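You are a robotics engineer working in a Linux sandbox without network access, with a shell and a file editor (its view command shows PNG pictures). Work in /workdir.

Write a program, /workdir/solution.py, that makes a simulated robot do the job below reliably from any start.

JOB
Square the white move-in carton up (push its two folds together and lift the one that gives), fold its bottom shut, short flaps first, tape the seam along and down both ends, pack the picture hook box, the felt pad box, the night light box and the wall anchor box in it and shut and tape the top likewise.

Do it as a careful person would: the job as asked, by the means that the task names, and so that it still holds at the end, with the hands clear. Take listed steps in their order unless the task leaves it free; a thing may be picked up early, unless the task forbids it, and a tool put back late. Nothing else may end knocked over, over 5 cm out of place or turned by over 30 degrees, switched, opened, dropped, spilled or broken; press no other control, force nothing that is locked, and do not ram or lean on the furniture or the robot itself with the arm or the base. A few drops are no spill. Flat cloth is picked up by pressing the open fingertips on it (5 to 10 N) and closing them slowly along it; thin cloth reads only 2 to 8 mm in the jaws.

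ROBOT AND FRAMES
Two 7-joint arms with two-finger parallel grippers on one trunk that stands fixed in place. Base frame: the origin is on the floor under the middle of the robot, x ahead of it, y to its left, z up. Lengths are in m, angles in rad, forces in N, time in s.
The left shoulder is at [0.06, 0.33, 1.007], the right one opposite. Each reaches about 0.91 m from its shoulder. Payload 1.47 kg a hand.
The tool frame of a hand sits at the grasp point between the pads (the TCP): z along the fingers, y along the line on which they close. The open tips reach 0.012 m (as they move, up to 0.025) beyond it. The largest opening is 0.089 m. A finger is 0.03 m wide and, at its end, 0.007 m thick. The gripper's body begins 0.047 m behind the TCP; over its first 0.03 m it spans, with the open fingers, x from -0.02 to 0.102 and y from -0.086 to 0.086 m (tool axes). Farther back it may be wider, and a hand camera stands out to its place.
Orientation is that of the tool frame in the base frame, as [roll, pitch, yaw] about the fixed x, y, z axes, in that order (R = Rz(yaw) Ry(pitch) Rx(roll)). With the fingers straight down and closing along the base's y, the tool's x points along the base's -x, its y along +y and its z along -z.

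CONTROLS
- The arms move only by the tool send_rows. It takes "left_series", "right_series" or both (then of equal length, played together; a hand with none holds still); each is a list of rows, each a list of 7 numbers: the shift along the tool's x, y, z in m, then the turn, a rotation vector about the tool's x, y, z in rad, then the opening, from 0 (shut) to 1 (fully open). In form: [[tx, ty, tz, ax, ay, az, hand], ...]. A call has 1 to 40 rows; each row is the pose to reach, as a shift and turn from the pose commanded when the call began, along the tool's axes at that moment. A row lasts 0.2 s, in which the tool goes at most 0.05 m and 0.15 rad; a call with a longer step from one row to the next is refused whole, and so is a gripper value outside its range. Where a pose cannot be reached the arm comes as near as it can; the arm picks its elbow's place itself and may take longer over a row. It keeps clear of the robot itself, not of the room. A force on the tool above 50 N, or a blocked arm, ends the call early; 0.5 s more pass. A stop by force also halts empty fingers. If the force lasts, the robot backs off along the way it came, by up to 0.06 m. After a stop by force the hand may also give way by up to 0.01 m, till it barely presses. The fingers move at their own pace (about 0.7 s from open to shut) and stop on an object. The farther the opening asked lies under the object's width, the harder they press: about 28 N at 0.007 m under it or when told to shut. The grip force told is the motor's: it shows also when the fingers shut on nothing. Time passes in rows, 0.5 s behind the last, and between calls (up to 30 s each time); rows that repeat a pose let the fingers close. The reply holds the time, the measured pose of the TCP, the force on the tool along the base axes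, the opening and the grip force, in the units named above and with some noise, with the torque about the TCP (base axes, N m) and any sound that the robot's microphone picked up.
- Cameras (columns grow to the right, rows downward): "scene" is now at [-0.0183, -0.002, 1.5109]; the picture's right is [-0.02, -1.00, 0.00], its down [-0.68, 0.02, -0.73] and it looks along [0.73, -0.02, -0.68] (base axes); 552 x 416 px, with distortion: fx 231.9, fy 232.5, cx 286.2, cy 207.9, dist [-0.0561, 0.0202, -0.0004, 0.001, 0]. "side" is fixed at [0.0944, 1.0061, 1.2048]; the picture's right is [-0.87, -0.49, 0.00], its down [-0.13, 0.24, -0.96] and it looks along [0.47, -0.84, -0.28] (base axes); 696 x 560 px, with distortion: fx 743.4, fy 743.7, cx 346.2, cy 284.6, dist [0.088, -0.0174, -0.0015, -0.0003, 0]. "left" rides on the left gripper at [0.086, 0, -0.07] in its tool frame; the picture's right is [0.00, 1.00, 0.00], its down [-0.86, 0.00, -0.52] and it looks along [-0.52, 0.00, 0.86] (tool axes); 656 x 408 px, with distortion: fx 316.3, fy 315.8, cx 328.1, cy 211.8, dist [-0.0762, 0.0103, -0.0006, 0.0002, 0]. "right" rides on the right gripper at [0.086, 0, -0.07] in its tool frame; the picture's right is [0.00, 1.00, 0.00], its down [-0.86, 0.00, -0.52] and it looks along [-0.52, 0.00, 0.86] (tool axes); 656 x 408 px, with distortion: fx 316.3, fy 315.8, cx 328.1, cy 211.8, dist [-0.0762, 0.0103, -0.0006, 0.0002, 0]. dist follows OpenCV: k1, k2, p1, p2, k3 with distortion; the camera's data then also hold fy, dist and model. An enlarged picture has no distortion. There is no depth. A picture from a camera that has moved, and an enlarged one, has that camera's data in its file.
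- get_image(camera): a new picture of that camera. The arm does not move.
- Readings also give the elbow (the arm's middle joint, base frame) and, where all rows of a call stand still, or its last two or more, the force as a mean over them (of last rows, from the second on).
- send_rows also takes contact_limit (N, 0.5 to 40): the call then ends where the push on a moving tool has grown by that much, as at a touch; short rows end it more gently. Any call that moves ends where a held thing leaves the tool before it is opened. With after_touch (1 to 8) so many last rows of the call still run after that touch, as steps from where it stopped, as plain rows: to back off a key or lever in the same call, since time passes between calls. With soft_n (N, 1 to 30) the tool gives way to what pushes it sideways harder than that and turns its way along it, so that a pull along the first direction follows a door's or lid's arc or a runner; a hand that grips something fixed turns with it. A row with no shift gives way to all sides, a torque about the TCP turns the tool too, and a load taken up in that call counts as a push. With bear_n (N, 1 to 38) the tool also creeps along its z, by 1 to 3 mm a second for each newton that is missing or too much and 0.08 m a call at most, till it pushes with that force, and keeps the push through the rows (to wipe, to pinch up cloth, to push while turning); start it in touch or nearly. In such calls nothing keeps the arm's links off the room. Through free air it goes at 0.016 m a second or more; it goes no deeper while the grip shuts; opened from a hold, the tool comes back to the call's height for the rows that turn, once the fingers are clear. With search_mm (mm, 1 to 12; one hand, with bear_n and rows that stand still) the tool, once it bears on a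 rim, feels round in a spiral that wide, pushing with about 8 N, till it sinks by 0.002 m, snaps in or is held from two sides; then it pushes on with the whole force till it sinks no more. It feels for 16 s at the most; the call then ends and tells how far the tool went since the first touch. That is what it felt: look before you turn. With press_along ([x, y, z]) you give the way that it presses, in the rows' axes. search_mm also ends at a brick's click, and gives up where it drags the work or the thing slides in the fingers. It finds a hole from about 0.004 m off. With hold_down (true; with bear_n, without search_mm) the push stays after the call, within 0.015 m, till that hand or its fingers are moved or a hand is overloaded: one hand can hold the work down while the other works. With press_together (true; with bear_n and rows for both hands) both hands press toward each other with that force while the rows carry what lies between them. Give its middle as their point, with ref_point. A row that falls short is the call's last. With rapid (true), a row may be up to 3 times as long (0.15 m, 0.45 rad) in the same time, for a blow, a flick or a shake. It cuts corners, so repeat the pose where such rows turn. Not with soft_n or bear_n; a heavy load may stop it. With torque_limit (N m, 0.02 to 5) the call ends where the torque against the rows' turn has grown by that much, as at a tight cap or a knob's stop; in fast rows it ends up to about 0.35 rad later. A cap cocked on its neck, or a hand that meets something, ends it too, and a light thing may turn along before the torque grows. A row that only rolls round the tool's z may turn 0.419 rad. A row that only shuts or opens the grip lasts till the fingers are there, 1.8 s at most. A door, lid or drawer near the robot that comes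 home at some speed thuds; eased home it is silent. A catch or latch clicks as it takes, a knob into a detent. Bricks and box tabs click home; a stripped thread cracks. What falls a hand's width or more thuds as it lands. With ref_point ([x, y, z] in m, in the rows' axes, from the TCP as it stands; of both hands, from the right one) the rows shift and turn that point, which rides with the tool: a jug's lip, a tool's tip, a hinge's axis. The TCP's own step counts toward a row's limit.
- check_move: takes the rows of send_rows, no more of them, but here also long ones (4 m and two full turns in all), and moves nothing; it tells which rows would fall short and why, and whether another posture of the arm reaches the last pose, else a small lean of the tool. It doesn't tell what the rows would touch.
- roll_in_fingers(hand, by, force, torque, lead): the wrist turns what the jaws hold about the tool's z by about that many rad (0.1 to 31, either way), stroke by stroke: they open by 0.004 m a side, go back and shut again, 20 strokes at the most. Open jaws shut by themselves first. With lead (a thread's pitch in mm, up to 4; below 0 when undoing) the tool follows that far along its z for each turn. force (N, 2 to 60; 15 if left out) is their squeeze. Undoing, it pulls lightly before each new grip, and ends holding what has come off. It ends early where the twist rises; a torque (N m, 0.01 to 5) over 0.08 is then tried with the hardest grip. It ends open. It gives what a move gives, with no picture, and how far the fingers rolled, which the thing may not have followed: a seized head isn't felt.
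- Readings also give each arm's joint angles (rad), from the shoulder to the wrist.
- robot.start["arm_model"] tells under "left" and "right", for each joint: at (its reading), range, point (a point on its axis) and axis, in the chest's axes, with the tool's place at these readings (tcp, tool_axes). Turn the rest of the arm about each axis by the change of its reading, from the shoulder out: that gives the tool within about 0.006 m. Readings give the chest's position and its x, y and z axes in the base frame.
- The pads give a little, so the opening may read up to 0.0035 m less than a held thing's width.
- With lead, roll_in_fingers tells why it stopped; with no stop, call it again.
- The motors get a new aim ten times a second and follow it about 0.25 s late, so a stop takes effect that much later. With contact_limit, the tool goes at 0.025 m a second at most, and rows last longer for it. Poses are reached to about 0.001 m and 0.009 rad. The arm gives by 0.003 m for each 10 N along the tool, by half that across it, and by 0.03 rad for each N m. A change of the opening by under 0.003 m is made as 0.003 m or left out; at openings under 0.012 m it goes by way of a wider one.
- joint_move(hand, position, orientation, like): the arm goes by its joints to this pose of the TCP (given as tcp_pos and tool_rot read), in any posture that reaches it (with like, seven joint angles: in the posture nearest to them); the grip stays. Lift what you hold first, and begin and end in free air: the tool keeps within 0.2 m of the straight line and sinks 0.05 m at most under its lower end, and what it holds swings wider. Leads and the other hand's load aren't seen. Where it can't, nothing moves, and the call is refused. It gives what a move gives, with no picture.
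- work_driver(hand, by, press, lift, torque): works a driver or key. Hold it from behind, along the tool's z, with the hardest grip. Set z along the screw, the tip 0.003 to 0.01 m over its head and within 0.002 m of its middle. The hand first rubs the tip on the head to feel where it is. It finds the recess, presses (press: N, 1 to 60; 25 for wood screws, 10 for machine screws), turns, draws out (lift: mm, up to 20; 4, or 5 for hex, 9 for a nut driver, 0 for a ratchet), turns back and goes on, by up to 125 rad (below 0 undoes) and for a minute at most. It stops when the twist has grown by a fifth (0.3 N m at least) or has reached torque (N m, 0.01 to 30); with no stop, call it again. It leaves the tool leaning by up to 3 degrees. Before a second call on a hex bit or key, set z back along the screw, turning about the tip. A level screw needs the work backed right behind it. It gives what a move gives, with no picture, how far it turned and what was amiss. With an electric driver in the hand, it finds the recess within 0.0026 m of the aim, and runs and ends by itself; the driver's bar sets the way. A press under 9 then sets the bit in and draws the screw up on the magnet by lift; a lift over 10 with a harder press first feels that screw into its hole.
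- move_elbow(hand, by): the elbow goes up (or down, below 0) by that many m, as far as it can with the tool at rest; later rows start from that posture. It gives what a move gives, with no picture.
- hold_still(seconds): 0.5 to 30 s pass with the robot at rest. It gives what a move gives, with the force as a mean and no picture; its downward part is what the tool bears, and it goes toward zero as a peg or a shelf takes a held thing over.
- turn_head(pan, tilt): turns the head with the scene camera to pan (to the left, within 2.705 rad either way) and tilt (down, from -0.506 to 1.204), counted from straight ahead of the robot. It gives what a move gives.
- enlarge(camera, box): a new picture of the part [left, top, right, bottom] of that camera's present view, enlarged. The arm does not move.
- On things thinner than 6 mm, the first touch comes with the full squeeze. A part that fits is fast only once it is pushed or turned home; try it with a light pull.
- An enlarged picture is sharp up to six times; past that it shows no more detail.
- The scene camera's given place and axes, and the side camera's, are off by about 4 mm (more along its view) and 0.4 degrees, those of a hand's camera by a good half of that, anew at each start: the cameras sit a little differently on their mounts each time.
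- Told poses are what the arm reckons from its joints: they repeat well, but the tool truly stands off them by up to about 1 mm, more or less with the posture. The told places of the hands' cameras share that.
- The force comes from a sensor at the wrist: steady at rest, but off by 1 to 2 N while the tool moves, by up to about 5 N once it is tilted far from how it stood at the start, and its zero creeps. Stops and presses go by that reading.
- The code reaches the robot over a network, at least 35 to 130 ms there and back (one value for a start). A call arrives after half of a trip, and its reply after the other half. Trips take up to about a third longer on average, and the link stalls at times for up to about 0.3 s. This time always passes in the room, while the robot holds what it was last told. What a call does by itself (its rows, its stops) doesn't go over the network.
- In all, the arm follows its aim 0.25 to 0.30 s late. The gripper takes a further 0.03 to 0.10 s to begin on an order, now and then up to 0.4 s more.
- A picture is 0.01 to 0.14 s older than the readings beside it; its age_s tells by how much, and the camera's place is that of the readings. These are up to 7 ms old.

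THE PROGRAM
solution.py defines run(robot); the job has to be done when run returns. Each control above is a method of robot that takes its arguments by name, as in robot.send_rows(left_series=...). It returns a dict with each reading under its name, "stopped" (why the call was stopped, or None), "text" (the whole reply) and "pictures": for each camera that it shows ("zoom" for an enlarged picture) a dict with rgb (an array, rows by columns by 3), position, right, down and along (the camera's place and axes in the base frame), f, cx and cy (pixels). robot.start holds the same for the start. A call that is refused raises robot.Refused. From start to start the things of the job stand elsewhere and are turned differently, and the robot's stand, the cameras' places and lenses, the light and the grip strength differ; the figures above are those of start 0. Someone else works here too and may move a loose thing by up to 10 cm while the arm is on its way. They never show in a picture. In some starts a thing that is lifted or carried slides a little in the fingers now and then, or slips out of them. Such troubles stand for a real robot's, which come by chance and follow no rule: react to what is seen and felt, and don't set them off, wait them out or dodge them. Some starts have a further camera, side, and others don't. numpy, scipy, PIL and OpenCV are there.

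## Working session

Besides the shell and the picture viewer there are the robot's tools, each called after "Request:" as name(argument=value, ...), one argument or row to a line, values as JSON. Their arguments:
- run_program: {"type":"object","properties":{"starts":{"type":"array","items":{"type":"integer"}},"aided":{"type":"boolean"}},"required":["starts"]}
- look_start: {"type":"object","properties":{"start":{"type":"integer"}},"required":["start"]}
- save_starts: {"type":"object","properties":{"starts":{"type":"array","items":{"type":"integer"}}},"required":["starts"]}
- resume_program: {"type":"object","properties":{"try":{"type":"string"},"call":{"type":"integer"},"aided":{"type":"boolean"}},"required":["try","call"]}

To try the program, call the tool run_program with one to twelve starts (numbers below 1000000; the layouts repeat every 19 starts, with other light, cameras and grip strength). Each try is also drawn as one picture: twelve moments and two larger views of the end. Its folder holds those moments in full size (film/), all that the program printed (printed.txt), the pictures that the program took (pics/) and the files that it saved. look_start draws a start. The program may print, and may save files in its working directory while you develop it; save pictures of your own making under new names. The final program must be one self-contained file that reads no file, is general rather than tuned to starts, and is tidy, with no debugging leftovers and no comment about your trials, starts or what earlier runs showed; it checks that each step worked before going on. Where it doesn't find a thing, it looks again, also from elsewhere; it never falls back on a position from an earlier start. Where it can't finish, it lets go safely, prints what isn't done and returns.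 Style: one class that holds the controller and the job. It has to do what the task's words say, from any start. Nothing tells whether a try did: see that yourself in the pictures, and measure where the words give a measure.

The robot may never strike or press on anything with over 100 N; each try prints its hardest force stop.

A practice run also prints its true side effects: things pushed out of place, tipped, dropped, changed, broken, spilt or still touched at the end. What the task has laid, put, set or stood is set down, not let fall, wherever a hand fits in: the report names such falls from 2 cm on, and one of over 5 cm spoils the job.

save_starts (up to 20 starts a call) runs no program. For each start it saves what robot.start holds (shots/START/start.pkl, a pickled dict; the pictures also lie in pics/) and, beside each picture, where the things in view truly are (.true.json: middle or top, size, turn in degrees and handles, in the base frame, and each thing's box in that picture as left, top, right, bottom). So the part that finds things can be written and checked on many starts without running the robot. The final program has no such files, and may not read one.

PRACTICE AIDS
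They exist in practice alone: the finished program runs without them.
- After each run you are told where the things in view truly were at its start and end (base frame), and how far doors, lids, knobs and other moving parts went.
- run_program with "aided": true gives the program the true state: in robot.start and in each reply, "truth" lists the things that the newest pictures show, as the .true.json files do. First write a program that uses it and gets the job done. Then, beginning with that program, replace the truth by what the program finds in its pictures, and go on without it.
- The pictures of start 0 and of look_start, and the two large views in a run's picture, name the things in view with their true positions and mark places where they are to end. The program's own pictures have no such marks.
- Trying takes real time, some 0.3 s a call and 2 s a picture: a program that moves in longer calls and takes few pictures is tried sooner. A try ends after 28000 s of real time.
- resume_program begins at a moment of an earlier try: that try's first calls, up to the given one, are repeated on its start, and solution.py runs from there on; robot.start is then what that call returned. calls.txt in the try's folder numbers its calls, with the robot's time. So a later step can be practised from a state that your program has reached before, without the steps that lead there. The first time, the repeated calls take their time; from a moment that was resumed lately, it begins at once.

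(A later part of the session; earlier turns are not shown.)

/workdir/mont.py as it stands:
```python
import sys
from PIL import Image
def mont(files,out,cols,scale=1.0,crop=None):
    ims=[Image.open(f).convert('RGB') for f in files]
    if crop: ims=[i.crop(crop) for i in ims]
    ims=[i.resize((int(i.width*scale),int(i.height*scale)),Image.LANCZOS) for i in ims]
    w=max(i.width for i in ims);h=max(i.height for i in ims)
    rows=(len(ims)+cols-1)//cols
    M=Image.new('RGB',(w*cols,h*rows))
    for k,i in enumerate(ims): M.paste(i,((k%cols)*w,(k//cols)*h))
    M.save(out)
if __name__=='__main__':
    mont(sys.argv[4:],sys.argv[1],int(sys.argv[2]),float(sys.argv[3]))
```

Request:
run_program(
  starts=[183,184,185,186,187,188,189,190,191,192,193,194],
)

```text
start 183: the program ran to its end; ended at 943 s after 468 calls; force stops 0; side effects: none; picture: runs/110_start183/film.png
truly, at the start (base frame, m): picture hook box middle [0.62, 0.228, 0.766], turned -90.0 degrees; white move-in carton inside top [0.545, -0.28, 0.818], turned -90.0 degrees; felt pad box middle [0.62, 0.112, 0.763], turned -90.0 degrees; night light box middle [0.72, 0.228, 0.768], turned -90.0 degrees; wall anchor box middle [0.72, 0.112, 0.765], turned -90.0 degrees; white move-in carton left bottom flap middle [0.505, -0.245, 0.748], turned to 0.0 degrees (shut 90.0, open 0.0); white move-in carton front bottom flap middle [0.501, -0.28, 0.742], turned to 0.0 degrees (shut 90.0, open 0.0); white move-in carton back bottom flap middle [0.501, -0.43, 0.751], turned to 0.0 degrees (shut 90.0, open 0.0); white move-in carton left wall middle [0.59, -0.245, 0.748], turned to 2.0 degrees (shut 90.0, open 0.0); white move-in carton right bottom flap middle [0.505,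 -0.465, 0.744], turned to -0.0 degrees (shut 90.0, open 0.0); white move-in carton back wall middle [0.59, -0.43, 0.751], turned to 178.0 degrees (shut 90.0, open 0.0); white move-in carton right wall middle [0.59, -0.465, 0.744], turned to 2.0 degrees (shut 90.0, open 0.0)
truly, at the end (base frame, m): white move-in carton middle [0.567, -0.191, 0.792], turned 155.0 degrees; picture hook box middle [0.633, -0.158, 0.764], turned -115.0 degrees; white move-in carton inside top [0.599, -0.122, 0.748], turned 155.0 degrees; felt pad box middle [0.574, -0.128, 0.76], turned -115.0 degrees; night light box middle [0.643, -0.159, 0.8], turned -115.0 degrees; wall anchor box middle [0.577, -0.13, 0.79], turned -115.0 degrees; red tape gun middle [0.621, -0.62, 0.769], turned 1.0 degrees
truly, parts that move: white move-in carton left bottom flap turns from 90 (shut) to 0 (open) degrees: 0 at the start, 0 to 152.5 on the way, 89.7 at the end; white move-in carton front bottom flap turns from 90 (shut) to 0 (open) degrees: 0 at the start, -0.3 to 90.4 on the way, 90 at the end; white move-in carton back bottom flap turns from 90 (shut) to 0 (open) degrees: 0 at the start, -1.5 to 90.4 on the way, 90 at the end; white move-in carton left wall turns from 90 (shut) to 0 (open) degrees: 2 at the start, 2 to 135 on the way, 87.8 at the end; white move-in carton right bottom flap turns from 90 (shut) to 0 (open) degrees: -0 at the start, -0 to 154.8 on the way, 89.7 at the end; white move-in carton back wall turns from 90 (shut) to 0 (open) degrees: 178 at the start, 45 to 178 on the way, 92.2 at the end; white move-in carton right wall turns from 90 (shut) to 0 (open) degrees: 2 at the start, 2 to 135 on the way, 87.8 at the end; white move-in carton back top flap turns from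 90 (shut) to 0 (open) degrees: 0 at the start, -59 to 90.5 on the way, 90.3 at the end
The carton is packed and taped.

start 184: the program ran to its end; ended at 935 s after 473 calls; force stops 0; side effects: none; picture: runs/110_start184/film.png
truly, at the start (base frame, m): white move-in carton middle [0.6, -0.183, 0.742], turned -91.0 degrees; picture hook box middle [0.696, 0.106, 0.766], turned 179.0 degrees; white move-in carton inside top [0.556, -0.183, 0.818], turned -91.0 degrees; felt pad box middle [0.58, 0.109, 0.763], turned 179.0 degrees; night light box middle [0.694, 0.006, 0.768], turned 179.0 degrees; wall anchor box middle [0.578, 0.009, 0.765], turned 179.0 degrees; white move-in carton back wall middle [0.598, -0.333, 0.751], turned to 178.0 degrees (shut 90.0, open 0.0); white move-in carton back bottom flap middle [0.51, -0.332, 0.751], turned to 0.0 degrees (shut 90.0, open 0.0); white move-in carton right wall middle [0.598, -0.368, 0.744], turned to 2.0 degrees (shut 90.0, open 0.0); white move-in carton right bottom flap middle [0.513, -0.367, 0.744], turned to -0.0 degrees (shut 90.0, open 0.0); white move-in carton back top flap middle [0.687, -0.334, 0.751], turned to 0.0 degrees (shut 90.0, open 0.0); white move-in carton right top flap middle [0.683, -0.369, 0.744], turned to -0.0 degrees (shut 90.0, open 0.0); white move-in carton front bottom flap middle [0.512, -0.182, 0.742], turned to 0.0 degrees (shut 90.0, open 0.0); white move-in carton left wall middle [0.601, -0.148, 0.748], turned to 2.0 degrees (shut 90.0, open 0.0); white move-in carton left bottom flap middle [0.516, -0.147, 0.748], turned to 0.0 degrees (shut 90.0, open 0.0); white move-in carton front top flap middle [0.689, -0.184, 0.742], turned to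 0.0 degrees (shut 90.0, open 0.0)
truly, at the end (base frame, m): white move-in carton middle [0.559, -0.291, 0.792], turned 171.0 degrees; picture hook box middle [0.615, -0.236, 0.764], turned 82.0 degrees; white move-in carton inside top [0.571, -0.215, 0.748], turned 171.0 degrees; felt pad box middle [0.546, -0.226, 0.76], turned 81.0 degrees; night light box middle [0.621, -0.235, 0.8], turned 81.0 degrees; wall anchor box middle [0.549, -0.226, 0.79], turned 81.0 degrees
truly, parts that move: white move-in carton back wall turns from 90 (shut) to 0 (open) degrees: 178 at the start, 45 to 178 on the way, 92.1 at the end; white move-in carton back bottom flap turns from 90 (shut) to 0 (open) degrees: 0 at the start, -1.5 to 90.4 on the way, 90 at the end; white move-in carton right wall turns from 90 (shut) to 0 (open) degrees: 2 at the start, 2 to 135 on the way, 87.9 at the end; white move-in carton right bottom flap turns from 90 (shut) to 0 (open) degrees: -0 at the start, -0 to 150 on the way, 89.7 at the end; white move-in carton back top flap turns from 90 (shut) to 0 (open) degrees: 0 at the start, -59.2 to 90.9 on the way, 90.3 at the end; white move-in carton right top flap turns from 90 (shut) to 0 (open) degrees: -0 at the start, -0 to 112.6 on the way, 90 at the end; white move-in carton front bottom flap turns from 90 (shut) to 0 (open) degrees: 0 at the start, -0.8 to 90.4 on the way, 90 at the end; white move-in carton left wall turns from 90 (shut) to 0 (open) degrees: 2 at the start, 2 to 135 on the way, 87.9 at the end
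The carton is packed and taped.

start 185: the program ran to its end; ended at 955 s after 483 calls; force stops 0; side effects: none; picture: runs/110_start185/film.png
truly, at the start (base frame, m): picture hook box middle [0.61, 0.174, 0.766], turned -134.0 degrees; white move-in carton inside top [0.555, -0.238, 0.818], turned -68.0 degrees; felt pad box middle [0.53, 0.09, 0.763], turned -134.0 degrees; night light box middle [0.682, 0.105, 0.768], turned -134.0 degrees; wall anchor box middle [0.602, 0.021, 0.765], turned -134.0 degrees; white move-in carton front bottom flap middle [0.514, -0.255, 0.742], turned to 0.0 degrees (shut 90.0, open 0.0); white move-in carton left bottom flap middle [0.504, -0.221, 0.748], turned to 0.0 degrees (shut 90.0, open 0.0); white move-in carton back bottom flap middle [0.569, -0.394, 0.751], turned to 0.0 degrees (shut 90.0, open 0.0); white move-in carton right bottom flap middle [0.586, -0.425, 0.744], turned to -0.0 degrees (shut 90.0, open 0.0); white move-in carton left wall middle [0.583, -0.189, 0.748], turned to 2.0 degrees (shut 90.0, open 0.0); white move-in carton back wall middle [0.652, -0.361, 0.751], turned to 178.0 degrees (shut 90.0, open 0.0); red tape gun middle [0.607, -0.557, 0.769], turned -3.0 degrees; white move-in carton left top flap middle [0.662, -0.158, 0.748], turned to 0.0 degrees (shut 90.0, open 0.0); white move-in carton front top flap middle [0.679, -0.189, 0.742], turned to 0.0 degrees (shut 90.0, open 0.0); white move-in carton back top flap middle [0.734, -0.328, 0.751], turned to 0.0 degrees (shut 90.0, open 0.0); white move-in carton right top flap middle [0.743, -0.362, 0.744], turned to -0.0 degrees (shut 90.0, open 0.0)
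truly, at the end (base frame, m): white move-in carton middle [0.564, -0.28, 0.792], turned 170.0 degrees; picture hook box middle [0.621, -0.23, 0.764], turned 80.0 degrees; white move-in carton inside top [0.578, -0.205, 0.748], turned 170.0 degrees; felt pad box middle [0.556, -0.219, 0.76], turned -100.0 degrees; night light box middle [0.627, -0.232, 0.8], turned 81.0 degrees; wall anchor box middle [0.555, -0.221, 0.79], turned -99.0 degrees; red tape gun middle [0.605, -0.558, 0.769], turned -2.0 degrees
truly, parts that move: white move-in carton front bottom flap turns from 90 (shut) to 0 (open) degrees: 0 at the start, -0.1 to 90.4 on the way, 90 at the end; white move-in carton left bottom flap turns from 90 (shut) to 0 (open) degrees: 0 at the start, 0 to 155.7 on the way, 89.7 at the end; white move-in carton back bottom flap turns from 90 (shut) to 0 (open) degrees: 0 at the start, -1.5 to 90.3 on the way, 90 at the end; white move-in carton right bottom flap turns from 90 (shut) to 0 (open) degrees: -0 at the start, -0 to 149.9 on the way, 89.7 at the end; white move-in carton left wall turns from 90 (shut) to 0 (open) degrees: 2 at the start, 2 to 135 on the way, 87.6 at the end; white move-in carton back wall turns from 90 (shut) to 0 (open) degrees: 178 at the start, 45 to 178 on the way, 92.4 at the end; white move-in carton left top flap turns from 90 (shut) to 0 (open) degrees: 0 at the start, 0 to 104.8 on the way, 90 at the end; white move-in carton front top flap turns from 90 (shut) to 0 (open) degrees: 0 at the start, -108.7 to 90.3 on the way, 90.2 at the end
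The carton is packed and taped.

start 186: the program ran to its end; ended at 945 s after 468 calls; force stops 0; side effects: none; picture: runs/110_start186/film.png
truly, at the start (base frame, m): picture hook box middle [0.682, 0.032, 0.766], turned 79.0 degrees; white move-in carton inside top [0.754, -0.347, 0.818], turned 90.0 degrees; felt pad box middle [0.704, 0.145, 0.763], turned 79.0 degrees; night light box middle [0.584, 0.05, 0.768], turned 79.0 degrees; wall anchor box middle [0.606, 0.164, 0.765], turned 79.0 degrees; white move-in carton front top flap middle [0.62, -0.347, 0.742], turned to 0.0 degrees (shut 90.0, open 0.0); white move-in carton left top flap middle [0.624, -0.382, 0.748], turned to 0.0 degrees (shut 90.0, open 0.0); white move-in carton back top flap middle [0.62, -0.197, 0.751], turned to 0.0 degrees (shut 90.0, open 0.0); white move-in carton left wall middle [0.709, -0.382, 0.748], turned to 2.0 degrees (shut 90.0, open 0.0); white move-in carton right top flap middle [0.624, -0.162, 0.744], turned to -0.0 degrees (shut 90.0, open 0.0); white move-in carton back wall middle [0.709, -0.197, 0.751], turned to 178.0 degrees (shut 90.0, open 0.0); white move-in carton right wall middle [0.709, -0.162, 0.744], turned to 2.0 degrees (shut 90.0, open 0.0); white move-in carton left bottom flap middle [0.794, -0.382, 0.748], turned to 0.0 degrees (shut 90.0, open 0.0); white move-in carton front bottom flap middle [0.798, -0.347, 0.742], turned to 0.0 degrees (shut 90.0, open 0.0); white move-in carton back bottom flap middle [0.798, -0.197, 0.751], turned to 0.0 degrees (shut 90.0, open 0.0); white move-in carton right bottom flap middle [0.794, -0.162, 0.744], turned to -0.0 degrees (shut 90.0, open 0.0)
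truly, at the end (base frame, m): white move-in carton middle [0.639, -0.09, 0.792], turned -13.0 degrees; picture hook box middle [0.669, -0.193, 0.764], turned 77.0 degrees; white move-in carton inside top [0.622, -0.165, 0.748], turned -13.0 degrees; felt pad box middle [0.6, -0.178, 0.76], turned 78.0 degrees; night light box middle [0.673, -0.194, 0.8], turned 77.0 degrees; wall anchor box middle [0.606, -0.179, 0.79], turned 78.0 degrees
truly, parts that move: white move-in carton front top flap turns from 90 (shut) to 0 (open) degrees: 0 at the start, -58.4 to 90.9 on the way, 90.3 at the end; white move-in carton left top flap turns from 90 (shut) to 0 (open) degrees: 0 at the start, 0 to 112.6 on the way, 90 at the end; white move-in carton back top flap turns from 90 (shut) to 0 (open) degrees: 0 at the start, -108.9 to 90.3 on the way, 90.2 at the end; white move-in carton left wall turns from 90 (shut) to 0 (open) degrees: 2 at the start, 2 to 135 on the way, 87.9 at the end; white move-in carton right top flap turns from 90 (shut) to 0 (open) degrees: -0 at the start, -0 to 104.8 on the way, 90 at the end; white move-in carton back wall turns from 90 (shut) to 0 (open) degrees: 178 at the start, 45 to 178 on the way, 92.1 at the end; white move-in carton right wall turns from 90 (shut) to 0 (open) degrees: 2 at the start, 2 to 135 on the way, 87.9 at the end; white move-in carton left bottom flap turns from 90 (shut) to 0 (open) degrees: 0 at the start, 0 to 150.2 on the way, 89.7 at the end
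The carton is packed and taped.

start 187: the program ran to its end; ended at 892 s after 460 calls; force stops 0; side effects: none; picture: runs/110_start187/film.png
truly, at the start (base frame, m): white move-in carton middle [0.625, -0.072, 0.742], turned -79.0 degrees; picture hook box middle [0.588, 0.306, 0.766], turned -56.0 degrees; white move-in carton inside top [0.581, -0.08, 0.818], turned -79.0 degrees; felt pad box middle [0.653, 0.21, 0.763], turned -56.0 degrees; night light box middle [0.67, 0.362, 0.768], turned -56.0 degrees; wall anchor box middle [0.736, 0.267, 0.765], turned -56.0 degrees; white move-in carton left bottom flap middle [0.535, -0.054, 0.748], turned to 0.0 degrees (shut 90.0, open 0.0); white move-in carton front bottom flap middle [0.538, -0.089, 0.742], turned to 0.0 degrees (shut 90.0, open 0.0); white move-in carton back bottom flap middle [0.566, -0.236, 0.751], turned to 0.0 degrees (shut 90.0, open 0.0); white move-in carton left wall middle [0.619, -0.038, 0.748], turned to 2.0 degrees (shut 90.0, open 0.0); white move-in carton right bottom flap middle [0.577, -0.27, 0.744], turned to -0.0 degrees (shut 90.0, open 0.0); white move-in carton back wall middle [0.654, -0.219, 0.751], turned to 178.0 degrees (shut 90.0, open 0.0); white move-in carton right wall middle [0.66, -0.254, 0.744], turned to 2.0 degrees (shut 90.0, open 0.0); white move-in carton left top flap middle [0.702, -0.022, 0.748], turned to 0.0 degrees (shut 90.0, open 0.0); white move-in carton front top flap middle [0.713, -0.055, 0.742], turned to 0.0 degrees (shut 90.0, open 0.0); white move-in carton back top flap middle [0.741, -0.202, 0.751], turned to 0.0 degrees (shut 90.0, open 0.0)
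truly, at the end (base frame, m): white move-in carton middle [0.615, -0.227, 0.792], turned 164.0 degrees; picture hook box middle [0.68, -0.183, 0.764], turned -106.0 degrees; white move-in carton inside top [0.637, -0.153, 0.748], turned 164.0 degrees; felt pad box middle [0.612, -0.163, 0.76], turned -106.0 degrees; night light box middle [0.68, -0.183, 0.8], turned -105.0 degrees; wall anchor box middle [0.615, -0.164, 0.79], turned -106.0 degrees
truly, parts that move: white move-in carton left bottom flap turns from 90 (shut) to 0 (open) degrees: 0 at the start, 0 to 156.5 on the way, 89.7 at the end; white move-in carton front bottom flap turns from 90 (shut) to 0 (open) degrees: 0 at the start, 0 to 90.5 on the way, 90 at the end; white move-in carton back bottom flap turns from 90 (shut) to 0 (open) degrees: 0 at the start, -1.5 to 90.4 on the way, 90 at the end; white move-in carton left wall turns from 90 (shut) to 0 (open) degrees: 2 at the start, 2 to 135 on the way, 88.7 at the end; white move-in carton right bottom flap turns from 90 (shut) to 0 (open) degrees: -0 at the start, -0 to 152.2 on the way, 89.7 at the end; white move-in carton back wall turns from 90 (shut) to 0 (open) degrees: 178 at the start, 45 to 178 on the way, 91.3 at the end; white move-in carton right wall turns from 90 (shut) to 0 (open) degrees: 2 at the start, 2 to 135 on the way, 88.7 at the end; white move-in carton left top flap turns from 90 (shut) to 0 (open) degrees: 0 at the start, 0 to 104.5 on the way, 90 at the end
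The carton is packed and taped.

start 188: the program ran to its end; ended at 900 s after 469 calls; force stops 0; side effects: none; picture: runs/110_start188/film.png
truly, at the start (base frame, m): white move-in carton middle [0.552, -0.173, 0.742], turned -69.0 degrees; picture hook box middle [0.616, 0.187, 0.766], turned 106.0 degrees; white move-in carton inside top [0.511, -0.188, 0.818], turned -69.0 degrees; felt pad box middle [0.584, 0.299, 0.763], turned 106.0 degrees; night light box middle [0.52, 0.16, 0.768], turned 106.0 degrees; wall anchor box middle [0.488, 0.271, 0.765], turned 106.0 degrees; white move-in carton back bottom flap middle [0.522, -0.344, 0.751], turned to 0.0 degrees (shut 90.0, open 0.0); white move-in carton back wall middle [0.605, -0.313, 0.751], turned to 178.0 degrees (shut 90.0, open 0.0); white move-in carton right bottom flap middle [0.538, -0.376, 0.744], turned to -0.0 degrees (shut 90.0, open 0.0); white move-in carton right wall middle [0.617, -0.346, 0.744], turned to 2.0 degrees (shut 90.0, open 0.0); white move-in carton front bottom flap middle [0.469, -0.204, 0.742], turned to 0.0 degrees (shut 90.0, open 0.0); white move-in carton back top flap middle [0.688, -0.282, 0.751], turned to 0.0 degrees (shut 90.0, open 0.0); white move-in carton right top flap middle [0.697, -0.316, 0.744], turned to -0.0 degrees (shut 90.0, open 0.0); white move-in carton left bottom flap middle [0.46, -0.17, 0.748], turned to 0.0 degrees (shut 90.0, open 0.0); white move-in carton left wall middle [0.54, -0.14, 0.748], turned to 2.0 degrees (shut 90.0, open 0.0); red tape gun middle [0.602, -0.533, 0.769], turned 19.0 degrees
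truly, at the end (base frame, m): white move-in carton middle [0.579, -0.194, 0.792], turned 158.0 degrees; picture hook box middle [0.642, -0.157, 0.764], turned 69.0 degrees; white move-in carton inside top [0.607, -0.123, 0.748], turned 158.0 degrees; felt pad box middle [0.579, -0.133, 0.76], turned 68.0 degrees; night light box middle [0.649, -0.161, 0.8], turned 68.0 degrees; wall anchor box middle [0.583, -0.134, 0.79], turned 68.0 degrees; red tape gun middle [0.6, -0.533, 0.769], turned 19.0 degrees
truly, parts that move: white move-in carton back bottom flap turns from 90 (shut) to 0 (open) degrees: 0 at the start, -1.5 to 90.4 on the way, 90 at the end; white move-in carton back wall turns from 90 (shut) to 0 (open) degrees: 178 at the start, 45 to 178 on the way, 92.1 at the end; white move-in carton right bottom flap turns from 90 (shut) to 0 (open) degrees: -0 at the start, -0 to 151.9 on the way, 89.7 at the end; white move-in carton right wall turns from 90 (shut) to 0 (open) degrees: 2 at the start, 2 to 135 on the way, 87.9 at the end; white move-in carton front bottom flap turns from 90 (shut) to 0 (open) degrees: 0 at the start, 0 to 90.5 on the way, 90 at the end; white move-in carton back top flap turns from 90 (shut) to 0 (open) degrees: 0 at the start, -58.9 to 90.9 on the way, 90.3 at the end; white move-in carton right top flap turns from 90 (shut) to 0 (open) degrees: -0 at the start, -0 to 112.5 on the way, 90 at the end; white move-in carton left bottom flap turns from 90 (shut) to 0 (open) degrees: 0 at the start, 0 to 156.8 on the way, 89.7 at the end
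The carton is packed and taped.

start 189: the program ran to its end; ended at 916 s after 450 calls; force stops 0; side effects: none; picture: runs/110_start189/film.png
truly, at the start (base frame, m): white move-in carton middle [0.668, -0.175, 0.742], turned -83.0 degrees; picture hook box middle [0.608, 0.135, 0.766], turned -51.0 degrees; white move-in carton inside top [0.624, -0.18, 0.818], turned -83.0 degrees; felt pad box middle [0.681, 0.045, 0.763], turned -51.0 degrees; night light box middle [0.686, 0.198, 0.768], turned -51.0 degrees; wall anchor box middle [0.759, 0.108, 0.765], turned -51.0 degrees; white move-in carton front bottom flap middle [0.58, -0.186, 0.742], turned to 0.0 degrees (shut 90.0, open 0.0); white move-in carton left bottom flap middle [0.58, -0.15, 0.748], turned to 0.0 degrees (shut 90.0, open 0.0); white move-in carton back bottom flap middle [0.599, -0.334, 0.751], turned to 0.0 degrees (shut 90.0, open 0.0); white move-in carton left wall middle [0.664, -0.14, 0.748], turned to 2.0 degrees (shut 90.0, open 0.0); white move-in carton right bottom flap middle [0.608, -0.369, 0.744], turned to -0.0 degrees (shut 90.0, open 0.0); white move-in carton back wall middle [0.687, -0.323, 0.751], turned to 178.0 degrees (shut 90.0, open 0.0); white move-in carton right wall middle [0.692, -0.358, 0.744], turned to 2.0 degrees (shut 90.0, open 0.0); white move-in carton front top flap middle [0.757, -0.163, 0.742], turned to 0.0 degrees (shut 90.0, open 0.0); white move-in carton left top flap middle [0.748, -0.129, 0.748], turned to 0.0 degrees (shut 90.0, open 0.0); white move-in carton back top flap middle [0.776, -0.312, 0.751], turned to 0.0 degrees (shut 90.0, open 0.0)
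truly, at the end (base frame, m): white move-in carton middle [0.609, -0.236, 0.792], turned 162.0 degrees; picture hook box middle [0.681, -0.197, 0.764], turned -105.0 degrees; white move-in carton inside top [0.632, -0.163, 0.748], turned 162.0 degrees; felt pad box middle [0.603, -0.175, 0.76], turned -107.0 degrees; night light box middle [0.67, -0.194, 0.8], turned -106.0 degrees; wall anchor box middle [0.605, -0.178, 0.79], turned -107.0 degrees
truly, parts that move: white move-in carton front bottom flap turns from 90 (shut) to 0 (open) degrees: 0 at the start, 0 to 90.4 on the way, 90 at the end; white move-in carton left bottom flap turns from 90 (shut) to 0 (open) degrees: 0 at the start, 0 to 154 on the way, 89.7 at the end; white move-in carton back bottom flap turns from 90 (shut) to 0 (open) degrees: 0 at the start, -1.5 to 90.4 on the way, 90 at the end; white move-in carton left wall turns from 90 (shut) to 0 (open) degrees: 2 at the start, 2 to 135 on the way, 87.6 at the end; white move-in carton right bottom flap turns from 90 (shut) to 0 (open) degrees: -0 at the start, -0 to 151.5 on the way, 89.7 at the end; white move-in carton back wall turns from 90 (shut) to 0 (open) degrees: 178 at the start, 45 to 178 on the way, 92.4 at the end; white move-in carton right wall turns from 90 (shut) to 0 (open) degrees: 2 at the start, 2 to 135 on the way, 87.6 at the end; white move-in carton front top flap turns from 90 (shut) to 0 (open) degrees: 0 at the start, -109 to 90.3 on the way, 90.2 at the end
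The carton is packed and taped.

start 190: the program ran to its end; ended at 1161 s after 580 calls; force stops 0; side effects: none; picture: runs/110_start190/film.png
truly, at the start (base frame, m): white move-in carton middle [0.69, -0.23, 0.742], turned -90.0 degrees; picture hook box middle [0.805, 0.281, 0.766], turned -172.0 degrees; white move-in carton inside top [0.645, -0.23, 0.818], turned -90.0 degrees; felt pad box middle [0.69, 0.264, 0.763], turned -172.0 degrees; night light box middle [0.82, 0.182, 0.768], turned -172.0 degrees; wall anchor box middle [0.705, 0.165, 0.765], turned -172.0 degrees; white move-in carton back bottom flap middle [0.601, -0.38, 0.751], turned to 0.0 degrees (shut 90.0, open 0.0); white move-in carton front bottom flap middle [0.601, -0.23, 0.742], turned to 0.0 degrees (shut 90.0, open 0.0); white move-in carton left bottom flap middle [0.605, -0.195, 0.748], turned to 0.0 degrees (shut 90.0, open 0.0); white move-in carton right bottom flap middle [0.605, -0.415, 0.744], turned to -0.0 degrees (shut 90.0, open 0.0); white move-in carton back wall middle [0.69, -0.38, 0.751], turned to 178.0 degrees (shut 90.0, open 0.0); white move-in carton left wall middle [0.69, -0.195, 0.748], turned to 2.0 degrees (shut 90.0, open 0.0); white move-in carton back top flap middle [0.779, -0.38, 0.751], turned to 0.0 degrees (shut 90.0, open 0.0); white move-in carton left top flap middle [0.775, -0.195, 0.748], turned to 0.0 degrees (shut 90.0, open 0.0); white move-in carton front top flap middle [0.779, -0.23, 0.742], turned to 0.0 degrees (shut 90.0, open 0.0)
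truly, at the end (base frame, m): white move-in carton middle [0.605, -0.229, 0.792], turned 163.0 degrees; picture hook box middle [0.668, -0.19, 0.764], turned 73.0 degrees; white move-in carton inside top [0.628, -0.156, 0.748], turned 163.0 degrees; felt pad box middle [0.604, -0.169, 0.76], turned 73.0 degrees; night light box middle [0.676, -0.191, 0.8], turned 73.0 degrees; wall anchor box middle [0.599, -0.174, 0.79], turned 73.0 degrees
truly, parts that move: white move-in carton back bottom flap turns from 90 (shut) to 0 (open) degrees: 0 at the start, -1.5 to 90.4 on the way, 90 at the end; white move-in carton front bottom flap turns from 90 (shut) to 0 (open) degrees: 0 at the start, 0 to 90.4 on the way, 90 at the end; white move-in carton left bottom flap turns from 90 (shut) to 0 (open) degrees: 0 at the start, 0 to 155 on the way, 89.7 at the end; white move-in carton right bottom flap turns from 90 (shut) to 0 (open) degrees: -0 at the start, -0 to 152.5 on the way, 89.7 at the end; white move-in carton back wall turns from 90 (shut) to 0 (open) degrees: 178 at the start, 45 to 178 on the way, 92.5 at the end; white move-in carton left wall turns from 90 (shut) to 0 (open) degrees: 2 at the start, 2 to 135 on the way, 87.5 at the end; white move-in carton back top flap turns from 90 (shut) to 0 (open) degrees: 0 at the start, -59.2 to 90.6 on the way, 90.3 at the end; white move-in carton left top flap turns from 90 (shut) to 0 (open) degrees: 0 at the start, 0 to 104.5 on the way, 90 at the end
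Trouble: the tape gun hangs askew in the hand
Trouble: the tape gun hangs askew in the hand
The carton is packed and taped.

start 191: the program ran to its end; ended at 1077 s after 530 calls; force stops 0; side effects: none; picture: runs/110_start191/film.png
truly, at the start (base frame, m): picture hook box middle [0.652, 0.213, 0.766], turned -79.0 degrees; white move-in carton inside top [0.545, -0.23, 0.818], turned -90.0 degrees; felt pad box middle [0.674, 0.099, 0.763], turned -79.0 degrees; night light box middle [0.75, 0.233, 0.768], turned -79.0 degrees; wall anchor box middle [0.772, 0.119, 0.765], turned -79.0 degrees; white move-in carton left bottom flap middle [0.505, -0.195, 0.748], turned to 0.0 degrees (shut 90.0, open 0.0); white move-in carton front bottom flap middle [0.501, -0.23, 0.742], turned to 0.0 degrees (shut 90.0, open 0.0); white move-in carton back bottom flap middle [0.501, -0.38, 0.751], turned to 0.0 degrees (shut 90.0, open 0.0); white move-in carton left wall middle [0.59, -0.195, 0.748], turned to 2.0 degrees (shut 90.0, open 0.0); white move-in carton right bottom flap middle [0.505, -0.415, 0.744], turned to -0.0 degrees (shut 90.0, open 0.0); white move-in carton back wall middle [0.59, -0.38, 0.751], turned to 178.0 degrees (shut 90.0, open 0.0); white move-in carton right wall middle [0.59, -0.415, 0.744], turned to 2.0 degrees (shut 90.0, open 0.0); white move-in carton left top flap middle [0.675, -0.195, 0.748], turned to 0.0 degrees (shut 90.0, open 0.0); white move-in carton front top flap middle [0.679, -0.23, 0.742], turned to 0.0 degrees (shut 90.0, open 0.0)
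truly, at the end (base frame, m): white move-in carton middle [0.567, -0.198, 0.792], turned 156.0 degrees; picture hook box middle [0.635, -0.163, 0.764], turned -113.0 degrees; white move-in carton inside top [0.598, -0.128, 0.748], turned 156.0 degrees; felt pad box middle [0.57, -0.135, 0.76], turned -113.0 degrees; night light box middle [0.639, -0.167, 0.8], turned -114.0 degrees; wall anchor box middle [0.573, -0.135, 0.79], turned -114.0 degrees; red tape gun middle [0.623, -0.571, 0.769], turned 0.0 degrees
truly, parts that move: white move-in carton left bottom flap turns from 90 (shut) to 0 (open) degrees: 0 at the start, 0 to 155.8 on the way, 89.7 at the end; white move-in carton front bottom flap turns from 90 (shut) to 0 (open) degrees: 0 at the start, -0.1 to 90.5 on the way, 90 at the end; white move-in carton back bottom flap turns from 90 (shut) to 0 (open) degrees: 0 at the start, -1.5 to 90.4 on the way, 90 at the end; white move-in carton left wall turns from 90 (shut) to 0 (open) degrees: 2 at the start, 2 to 135 on the way, 87.5 at the end; white move-in carton right bottom flap turns from 90 (shut) to 0 (open) degrees: -0 at the start, -0 to 153.4 on the way, 89.7 at the end; white move-in carton back wall turns from 90 (shut) to 0 (open) degrees: 178 at the start, 45 to 178 on the way, 92.5 at the end; white move-in carton right wall turns from 90 (shut) to 0 (open) degrees: 2 at the start, 2 to 135 on the way, 87.5 at the end; white move-in carton left top flap turns from 90 (shut) to 0 (open) degrees: 0 at the start, 0 to 104.8 on the way, 89.9 at the end
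Trouble: the tape gun hangs askew in the hand
Trouble: right hand out of reach, approached as far as the arm can: row 3 (row 3: joint 6, 7 at its end (1 is at the shoulder); short by 0.04 m and 0.0 rad)
The carton is packed and taped.

start 192: the program ran to its end; ended at 893 s after 459 calls; force stops 0; side effects: none; picture: runs/110_start192/film.png
truly, at the start (base frame, m): picture hook box middle [0.672, 0.096, 0.766], turned 56.0 degrees; white move-in carton inside top [0.644, -0.146, 0.818], turned -96.0 degrees; felt pad box middle [0.738, 0.192, 0.763], turned 56.0 degrees; night light box middle [0.59, 0.153, 0.768], turned 56.0 degrees; wall anchor box middle [0.655, 0.248, 0.765], turned 56.0 degrees; white move-in carton back bottom flap middle [0.583, -0.29, 0.751], turned to 0.0 degrees (shut 90.0, open 0.0); white move-in carton front bottom flap middle [0.6, -0.141, 0.742], turned to 0.0 degrees (shut 90.0, open 0.0); white move-in carton right bottom flap middle [0.583, -0.325, 0.744], turned to -0.0 degrees (shut 90.0, open 0.0); white move-in carton left bottom flap middle [0.608, -0.106, 0.748], turned to 0.0 degrees (shut 90.0, open 0.0); white move-in carton back wall middle [0.671, -0.3, 0.751], turned to 178.0 degrees (shut 90.0, open 0.0); white move-in carton right wall middle [0.667, -0.335, 0.744], turned to 2.0 degrees (shut 90.0, open 0.0); white move-in carton left wall middle [0.692, -0.116, 0.748], turned to 2.0 degrees (shut 90.0, open 0.0)
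truly, at the end (base frame, m): white move-in carton middle [0.617, -0.229, 0.792], turned 163.0 degrees; picture hook box middle [0.677, -0.187, 0.764], turned -107.0 degrees; white move-in carton inside top [0.639, -0.156, 0.748], turned 163.0 degrees; felt pad box middle [0.609, -0.165, 0.76], turned -106.0 degrees; night light box middle [0.68, -0.185, 0.8], turned 73.0 degrees; wall anchor box middle [0.614, -0.169, 0.79], turned -106.0 degrees
truly, parts that move: white move-in carton back bottom flap turns from 90 (shut) to 0 (open) degrees: 0 at the start, -1.5 to 90.3 on the way, 90 at the end; white move-in carton front bottom flap turns from 90 (shut) to 0 (open) degrees: 0 at the start, 0 to 90.4 on the way, 90 at the end; white move-in carton right bottom flap turns from 90 (shut) to 0 (open) degrees: -0 at the start, -0 to 149.1 on the way, 89.7 at the end; white move-in carton left bottom flap turns from 90 (shut) to 0 (open) degrees: 0 at the start, 0 to 155.8 on the way, 89.7 at the end; white move-in carton back wall turns from 90 (shut) to 0 (open) degrees: 178 at the start, 45 to 178 on the way, 92.4 at the end; white move-in carton right wall turns from 90 (shut) to 0 (open) degrees: 2 at the start, 2 to 135 on the way, 87.6 at the end; white move-in carton left wall turns from 90 (shut) to 0 (open) degrees: 2 at the start, 2 to 135 on the way, 87.5 at the end; white move-in carton back top flap turns from 90 (shut) to 0 (open) degrees: 0 at the start, -59.3 to 90.9 on the way, 90.3 at the end
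The carton is packed and taped.

start 193: the program ran to its end; ended at 1017 s after 511 calls; force stops 0; side effects: none; picture: runs/110_start193/film.png
truly, at the start (base frame, m): picture hook box middle [0.651, 0.128, 0.766], turned -91.0 degrees; white move-in carton inside top [0.553, -0.322, 0.818], turned -79.0 degrees; felt pad box middle [0.649, 0.012, 0.763], turned -91.0 degrees; night light box middle [0.751, 0.125, 0.768], turned -91.0 degrees; wall anchor box middle [0.749, 0.009, 0.765], turned -91.0 degrees; white move-in carton left bottom flap middle [0.507, -0.295, 0.748], turned to 0.0 degrees (shut 90.0, open 0.0); white move-in carton front bottom flap middle [0.509, -0.33, 0.742], turned to 0.0 degrees (shut 90.0, open 0.0); white move-in carton back bottom flap middle [0.538, -0.477, 0.751], turned to 0.0 degrees (shut 90.0, open 0.0); white move-in carton left wall middle [0.59, -0.279, 0.748], turned to 2.0 degrees (shut 90.0, open 0.0); white move-in carton right bottom flap middle [0.548, -0.511, 0.744], turned to -0.0 degrees (shut 90.0, open 0.0); white move-in carton back wall middle [0.625, -0.46, 0.751], turned to 178.0 degrees (shut 90.0, open 0.0); white move-in carton left top flap middle [0.673, -0.263, 0.748], turned to 0.0 degrees (shut 90.0, open 0.0); white move-in carton right wall middle [0.631, -0.495, 0.744], turned to 2.0 degrees (shut 90.0, open 0.0); white move-in carton front top flap middle [0.684, -0.296, 0.742], turned to 0.0 degrees (shut 90.0, open 0.0)
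truly, at the end (base frame, m): white move-in carton middle [0.593, -0.27, 0.792], turned 169.0 degrees; picture hook box middle [0.651, -0.222, 0.764], turned -101.0 degrees; white move-in carton inside top [0.609, -0.194, 0.748], turned 169.0 degrees; felt pad box middle [0.584, -0.21, 0.76], turned -101.0 degrees; night light box middle [0.654, -0.224, 0.8], turned -102.0 degrees; wall anchor box middle [0.587, -0.209, 0.79], turned 78.0 degrees
truly, parts that move: white move-in carton left bottom flap turns from 90 (shut) to 0 (open) degrees: 0 at the start, 0 to 154 on the way, 89.7 at the end; white move-in carton front bottom flap turns from 90 (shut) to 0 (open) degrees: 0 at the start, -0.2 to 90.4 on the way, 90 at the end; white move-in carton back bottom flap turns from 90 (shut) to 0 (open) degrees: 0 at the start, -1.5 to 90.4 on the way, 90 at the end; white move-in carton left wall turns from 90 (shut) to 0 (open) degrees: 2 at the start, 2 to 135 on the way, 88.1 at the end; white move-in carton right bottom flap turns from 90 (shut) to 0 (open) degrees: -0 at the start, -0 to 153.1 on the way, 89.7 at the end; white move-in carton back wall turns from 90 (shut) to 0 (open) degrees: 178 at the start, 45 to 178 on the way, 91.9 at the end; white move-in carton left top flap turns from 90 (shut) to 0 (open) degrees: 0 at the start, 0 to 104.7 on the way, 89.9 at the end; white move-in carton right wall turns from 90 (shut) to 0 (open) degrees: 2 at the start, 2 to 135 on the way, 88.1 at the end
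Trouble: right hand out of reach, approached as far as the arm can: row 1 (row 1: joint 1 at its end (1 is at the shoulder); short by 0.019 m and 0.0 rad)
The carton is packed and taped.

start 194: the program ran to its end; ended at 975 s after 478 calls; force stops 0; side effects: none; picture: runs/110_start194/film.png
truly, at the start (base frame, m): white move-in carton middle [0.628, -0.256, 0.742], turned -120.0 degrees; picture hook box middle [0.729, 0.182, 0.766], turned 109.0 degrees; white move-in carton inside top [0.59, -0.234, 0.818], turned -120.0 degrees; felt pad box middle [0.691, 0.292, 0.763], turned 109.0 degrees; night light box middle [0.635, 0.149, 0.768], turned 109.0 degrees; wall anchor box middle [0.596, 0.258, 0.765], turned 109.0 degrees; white move-in carton back bottom flap middle [0.476, -0.342, 0.751], turned to 0.0 degrees (shut 90.0, open 0.0); white move-in carton right bottom flap middle [0.462, -0.374, 0.744], turned to -0.0 degrees (shut 90.0, open 0.0); white move-in carton front bottom flap middle [0.552, -0.212, 0.742], turned to 0.0 degrees (shut 90.0, open 0.0); white move-in carton left bottom flap middle [0.573, -0.183, 0.748], turned to 0.0 degrees (shut 90.0, open 0.0); white move-in carton back wall middle [0.553, -0.386, 0.751], turned to 178.0 degrees (shut 90.0, open 0.0); white move-in carton left wall middle [0.646, -0.226, 0.748], turned to 2.0 degrees (shut 90.0, open 0.0); white move-in carton back top flap middle [0.63, -0.431, 0.751], turned to 0.0 degrees (shut 90.0, open 0.0); white move-in carton front top flap middle [0.705, -0.301, 0.742], turned to 0.0 degrees (shut 90.0, open 0.0); white move-in carton left top flap middle [0.72, -0.269, 0.748], turned to 0.0 degrees (shut 90.0, open 0.0)
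truly, at the end (base frame, m): white move-in carton middle [0.598, -0.23, 0.792], turned 164.0 degrees; picture hook box middle [0.66, -0.187, 0.764], turned 75.0 degrees; white move-in carton inside top [0.619, -0.156, 0.748], turned 164.0 degrees; felt pad box middle [0.593, -0.168, 0.76], turned 74.0 degrees; night light box middle [0.664, -0.19, 0.8], turned 74.0 degrees; wall anchor box middle [0.597, -0.169, 0.79], turned 74.0 degrees; red tape gun middle [0.621, -0.576, 0.769], turned -14.0 degrees
truly, parts that move: white move-in carton back bottom flap turns from 90 (shut) to 0 (open) degrees: 0 at the start, -1.5 to 90.3 on the way, 90 at the end; white move-in carton right bottom flap turns from 90 (shut) to 0 (open) degrees: -0 at the start, -0 to 147.5 on the way, 89.7 at the end; white move-in carton front bottom flap turns from 90 (shut) to 0 (open) degrees: 0 at the start, -0.4 to 90.3 on the way, 90 at the end; white move-in carton left bottom flap turns from 90 (shut) to 0 (open) degrees: 0 at the start, 0 to 155 on the way, 89.7 at the end; white move-in carton back wall turns from 90 (shut) to 0 (open) degrees: 178 at the start, 45 to 178 on the way, 92.4 at the end; white move-in carton left wall turns from 90 (shut) to 0 (open) degrees: 2 at the start, 2 to 135 on the way, 87.6 at the end; white move-in carton back top flap turns from 90 (shut) to 0 (open) degrees: 0 at the start, -59.3 to 90.8 on the way, 90.3 at the end; white move-in carton front top flap turns from 90 (shut) to 0 (open) degrees: 0 at the start, -108.5 to 90.3 on the way, 90.2 at the end
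The carton is packed and taped.
```

```bash
cd /workdir; cmp solution.py v/final_110.py && echo same; fs=""; for d in runs/110_start*; do fs="$fs $(ls $d/pics/*zoom.png | tail -2 | head -1)"; done; python3 mont.py v/a.png 4 0.6 $fs; for s in 190 191 193; do echo == $s; cat runs/110_start$s/printed.txt; ls runs/110_start$s; done
```

```text
same
== 190
Trouble: the tape gun hangs askew in the hand
Trouble: the tape gun hangs askew in the hand
The carton is packed and taped.
calls.txt
film
film.png
pics
printed.txt
solution.py
== 191
Trouble: the tape gun hangs askew in the hand
Trouble: right hand out of reach, approached as far as the arm can: row 3 (row 3: joint 6, 7 at its end (1 is at the shoulder); short by 0.04 m and 0.0 rad)
The carton is packed and taped.
calls.txt
film
film.png
pics
printed.txt
solution.py
== 193
Trouble: right hand out of reach, approached as far as the arm can: row 1 (row 1: joint 1 at its end (1 is at the shoulder); short by 0.019 m and 0.0 rad)
The carton is packed and taped.
calls.txt
film
film.png
pics
printed.txt
solution.py
```

View /workdir/v/a.png

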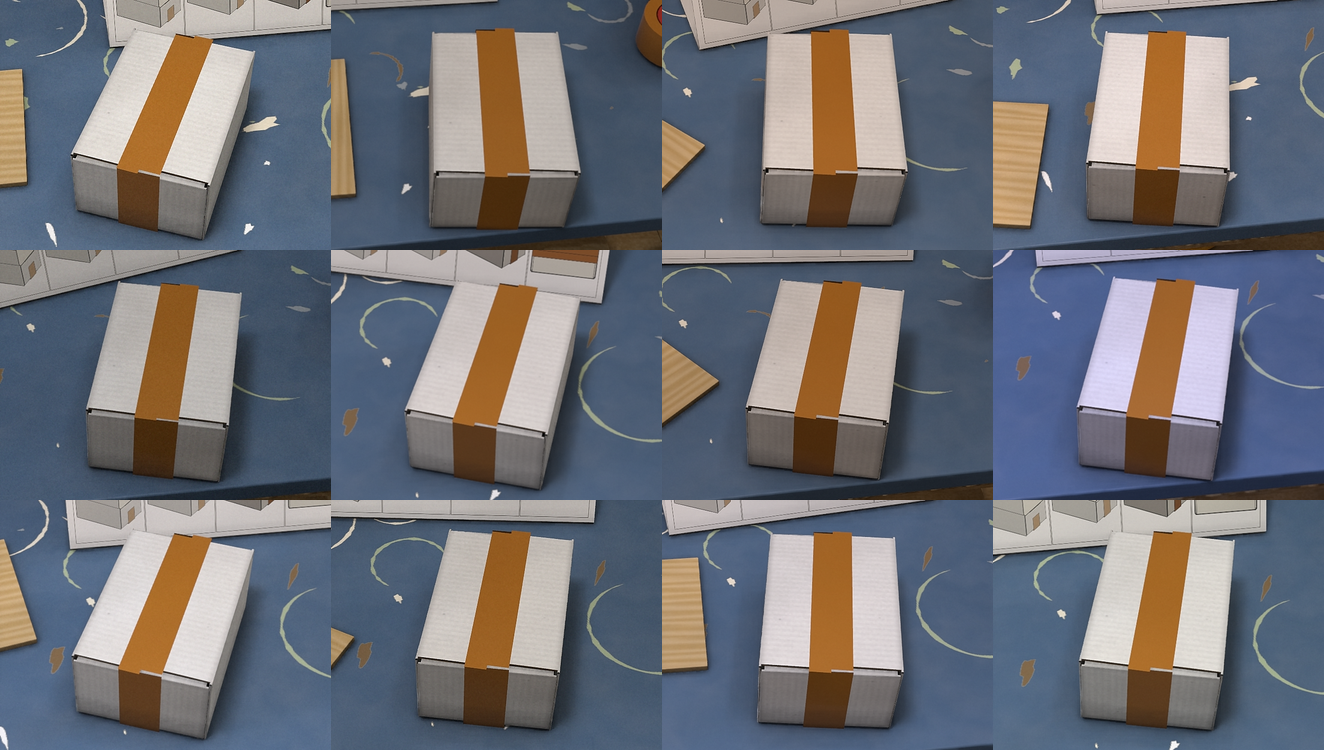

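```bash
cd /workdir; sed -n '700,860p' src/d_job.py
```

```text
        place = place._replace(yaw=clearing.yaw + twist(place.yaw) - twist(clearing.yaw))
        stops = [place, clearing._replace(yaw=place.yaw), clearing] + [self.gun_home] * (rest == ON_PLATE)
        guns = [joined(lying_pose(between(start, end, share), 0.001), resting(*rest))
                for start, end in zip(stops, stops[1:]) for share in np.linspace(0, 1, 9)]
        guns += [joined(lying_pose(stops[-1]), resting(*angles)) for angles in np.linspace(rest, GUN_RESTS[rest], 7)]
        poses = (joined(gun, joined(inverse(resting(*rest)), hold)) for gun in guns)
        return list(takewhile(lambda pose: spare_reach("right", pose) > 0.004
                              and pose.at[2] + (HAND_CORNERS @ pose.axes[2]).min() > TABLE - 0.012, poses))

    def shift_gun(self, rest, place):
        """Take the fallen gun by its handle, clear of the carton, and as far toward its place as that hold allows."""
        def merit(way):
            rooms = [min(spare_room(self.carton, pose), 0.02) for pose in way]
            return rooms[0] + min(rooms) + 0.01 * len(way) if way else -np.inf

        def drawn_back(pose, by):
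            """Along the fingers, but level where one of them lies under the handle."""
            fingers = unit(pose.axes[:, 2] * [1, 1, abs(pose.axes[2, 1]) < 0.5])
            return within_reach("right", shifted(pose, -by * fingers))

        way = max((self.way_home(rest, place, over_handle(rest, *hold)) for hold in HANDLE_HOLDS), key=merit)
        if len(way) < 4:
            raise Trouble("the tape gun lies out of reach")
        self.travel({"right": drawn_back(way[0], 0.15)._replace(gap=0.06)}, 1.03)
        self.go("right", drawn_back(way[0], 0.05)._replace(gap=0.06), speed=EASY)
        self.tare("right")
        blocked = self.touch("right", way[0].at - self.aim["right"].at, 4.0)
        if not blocked and abs(self.grip("right", 0.0) - HANDLE[rest[0] % 180 > 0]) < 0.005:
            self.go("right", *way, speed=EASY, turn=0.07)
        self.grip("right", self.pose("right").gap + 0.02)
        self.go("right", drawn_back(self.aim["right"], 0.085), speed=EASY)
        self.park("right")
        if blocked:
            raise Trouble("the hand does not get onto the tape gun's handle")

    def lay_tape(self):
        """Roll the tape up the far wall, along the seam and down the near wall, and cut it.

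        Returns the stretches on which no tape was heard to unroll.
        """
        place, way, missed = self.carton, heading(self.carton.yaw), []
        top, end = self.middle + HEIGHT / 2 + CARD / 2, (LENGTH + CARD) / 2 + ROLLER_RADIUS
        foot = top - TAPE_ENDS[self.middle]

        def roll(*steps):
            self.go("right", *(self.taping(place, *step) for step in steps), speed=0.006, turn=0.05)

        def bear(direction, give, least=5.5):
            """Press the roller on; returns where it is aimed for that, along the seam and in height."""
            if not self.press("right", direction, 4.0, 0.035, give, excess=1.0):
                raise Trouble("the gun's roller does not meet the carton")
            for _ in range(3):      # A push across the handle pries the jaws, so the force may level off.
                if self.force("right") @ direction < least:
                    self.nudge("right", direction * 2.5 * give, SLOW)
            gun = joined(self.aim["right"], inverse(self.gun_hold))
            aimed = gun.at + gun.axes @ ROLLER
            return local(place, aimed)[0], aimed[2]

        def listen(stretch):
            if "rip" not in self.sounds:
                missed.append(stretch)
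            self.sounds = self.sounds.replace("rip", "")

        def carry(*poses):
            self.go("right", *poses, speed=0.025, turn=0.09)
            if not self.check_hold():
                raise Trouble("the tape gun has slid too far in the hand")

        low, high = self.gun_way(self.gun, end + 0.02, 0.055)
        carry(*low, *high)
        self.hold_down("left", 16.0)
        carry(self.taping(place, end + 0.014, foot, 0))
        roll((end + 0.01, foot, 0))
        self.tare("right")
        self.sounds = ""
        for height, least in (((foot + top) / 2, 5.5), (top, 4.2)):
            far, _ = bear(-way, 0.0012, least)
            roll((far, height, 0))
        listen("far wall")
        clear = top + ROLLER_RADIUS + 0.006
        roll((far + 0.004, top + 0.007, 0), (far, clear, 0), (far - 0.012, clear, 0))
        for along in (0.08, 0.03):
            _, height = bear(-UP, 0.0005)
            roll((along, height, 0))
        listen("seam")
        self.go("left", shifted(self.aim["left"], 0.03 * UP)._replace(gap=0.07), speed=EASY)
        self.go("left", self.holding_strip(place, top + 0.03))
        self.tare("left")
        self.go("left", self.holding_strip(place, top), speed=0.008)
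        self.hold_down("left", 16.0)
        self.check_hold()
        _, height = bear(-UP, 0.0005)
        near = -end - 0.006
        steep = max(range(NEAR_LEAN, 54, -2),
                    key=lambda lean: min(0.01, spare_reach("right", self.taping(place, near, top, lean))))
        roll((0.025, height, 0), (-0.02, height, 15), (-0.075, height - 0.002, steep))
        _, height = bear(-UP, 0.001)
        roll((near + 0.02, height, steep))
        listen("seam")
        roll((near + 0.008, top + 0.009, steep), (near, top + 0.004, steep), (near, top - 0.006, steep))
        for height, least in zip(np.linspace(top - 0.016, foot, 4), (5.5, 5.0, 4.5, 4.5)):
            near, _ = bear(way, 0.0008, least)
            roll((near, height, steep))
        listen("near wall")
        self.sounds = ""
        for lean in (50, 46, 43, 40, 37):
            if "snap" not in self.sounds:
                roll((near, foot + 0.008, lean))
        roll((near - 0.025, foot, 50))
        if "snap" not in self.sounds:
            raise Trouble("the tape is not cut")
        self.go("right", self.taping(place, near - 0.04, foot, 22), speed=EASY, turn=0.07)
        return missed

    def check_tape(self):
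        """Look whether tape lies along the whole seam and down the near wall."""
        place, top = self.find_carton(self.middle, SHUT), self.middle + HEIGHT / 2 + CARD
        seam = [point(place, along, 0.0, top) for along in np.linspace(-0.1, 0.1, 11)]
        wall = [point(place, -LENGTH / 2 - CARD, 0.0, top - drop) for drop in (0.018, 0.028, 0.038)]
        picture = self.look_at(point(place, z=self.middle), 0.2)
        for name, spots in (("along the seam", seam), ("down the near wall", wall)):
            if colours(sample(picture["rgb"], project(picture, spots)))["orange"].mean() < 0.9:
                raise Trouble(f"the tape does not lie all {name}")

    def bring_in_reach(self):
        """Look at the shut carton; the hand that holds it slides it if the gun would not get round both its ends."""
        for slides_left in (2, 1, 0):
            place = self.carton = self.glimpse(standing(self.middle, SHUT), 0.02, 7) or self.carton
            if not slides_left or min(spare_reach(*need) for need in self.taping_needs(place, self.middle)) > 0.009:
                return
            hold = joined(inverse(lying_pose(place)), self.aim["left"])
            self.go("left", *(joined(lying_pose(between(place, self.taping_spot, share)), hold)
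                              for share in np.linspace(0, 1, 5)[1:]), speed=SLOW, turn=0.03)
            self.carton = self.taping_spot

    def seal(self):
        self.park(*HANDS)
        if self.gun_home:
            self.fetch_gun()
        else:
            self.gun = self.fit_gun(self.gun) or self.find_gun()
        self.fold_long_flaps()
        self.take_gun()
        self.bring_in_reach()
        missed = self.lay_tape()
        self.attempt(self.return_gun)
        if missed:
            raise Trouble(f"no tape has come off on the {missed[0]}")
        self.check_tape()
```

```bash
cd /workdir; for s in 190 191 193; do echo == $s; head -3 runs/110_start$s/calls.txt | cut -c1-200; ls runs/110_start$s/pics | grep right | tr '\n' ' ' | sed 's/[0-9]*_right.json//g'; echo; done
```

```text
== 190
1 5.2 s send_rows
2 7.6 s send_rows
3 9.5 s joint_move
 000_right.png  011_right.png  165_right.png  170_right.png  174_right.png  234_right.png  238_right.png  243_right.png  287_right.png  291_right.png  295_right.png  297_right.png  325_right.png  571_right.png  576_right.png  580_right.png  582_right.png  606_right.png 
== 191
1 5.2 s send_rows
2 7.7 s send_rows
3 9.1 s joint_move
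 000_right.png  012_right.png  166_right.png  171_right.png  175_right.png  236_right.png  240_right.png  245_right.png  247_right.png  274_right.png  515_right.png  519_right.png  523_right.png  525_right.png  548_right.png 
== 193
1 5.3 s send_rows
2 7.8 s send_rows
3 9.4 s joint_move
 000_right.png  012_right.png  161_right.png  166_right.png  170_right.png  172_right.png  205_right.png  475_right.png  480_right.png  484_right.png  486_right.png  514_right.png 
```

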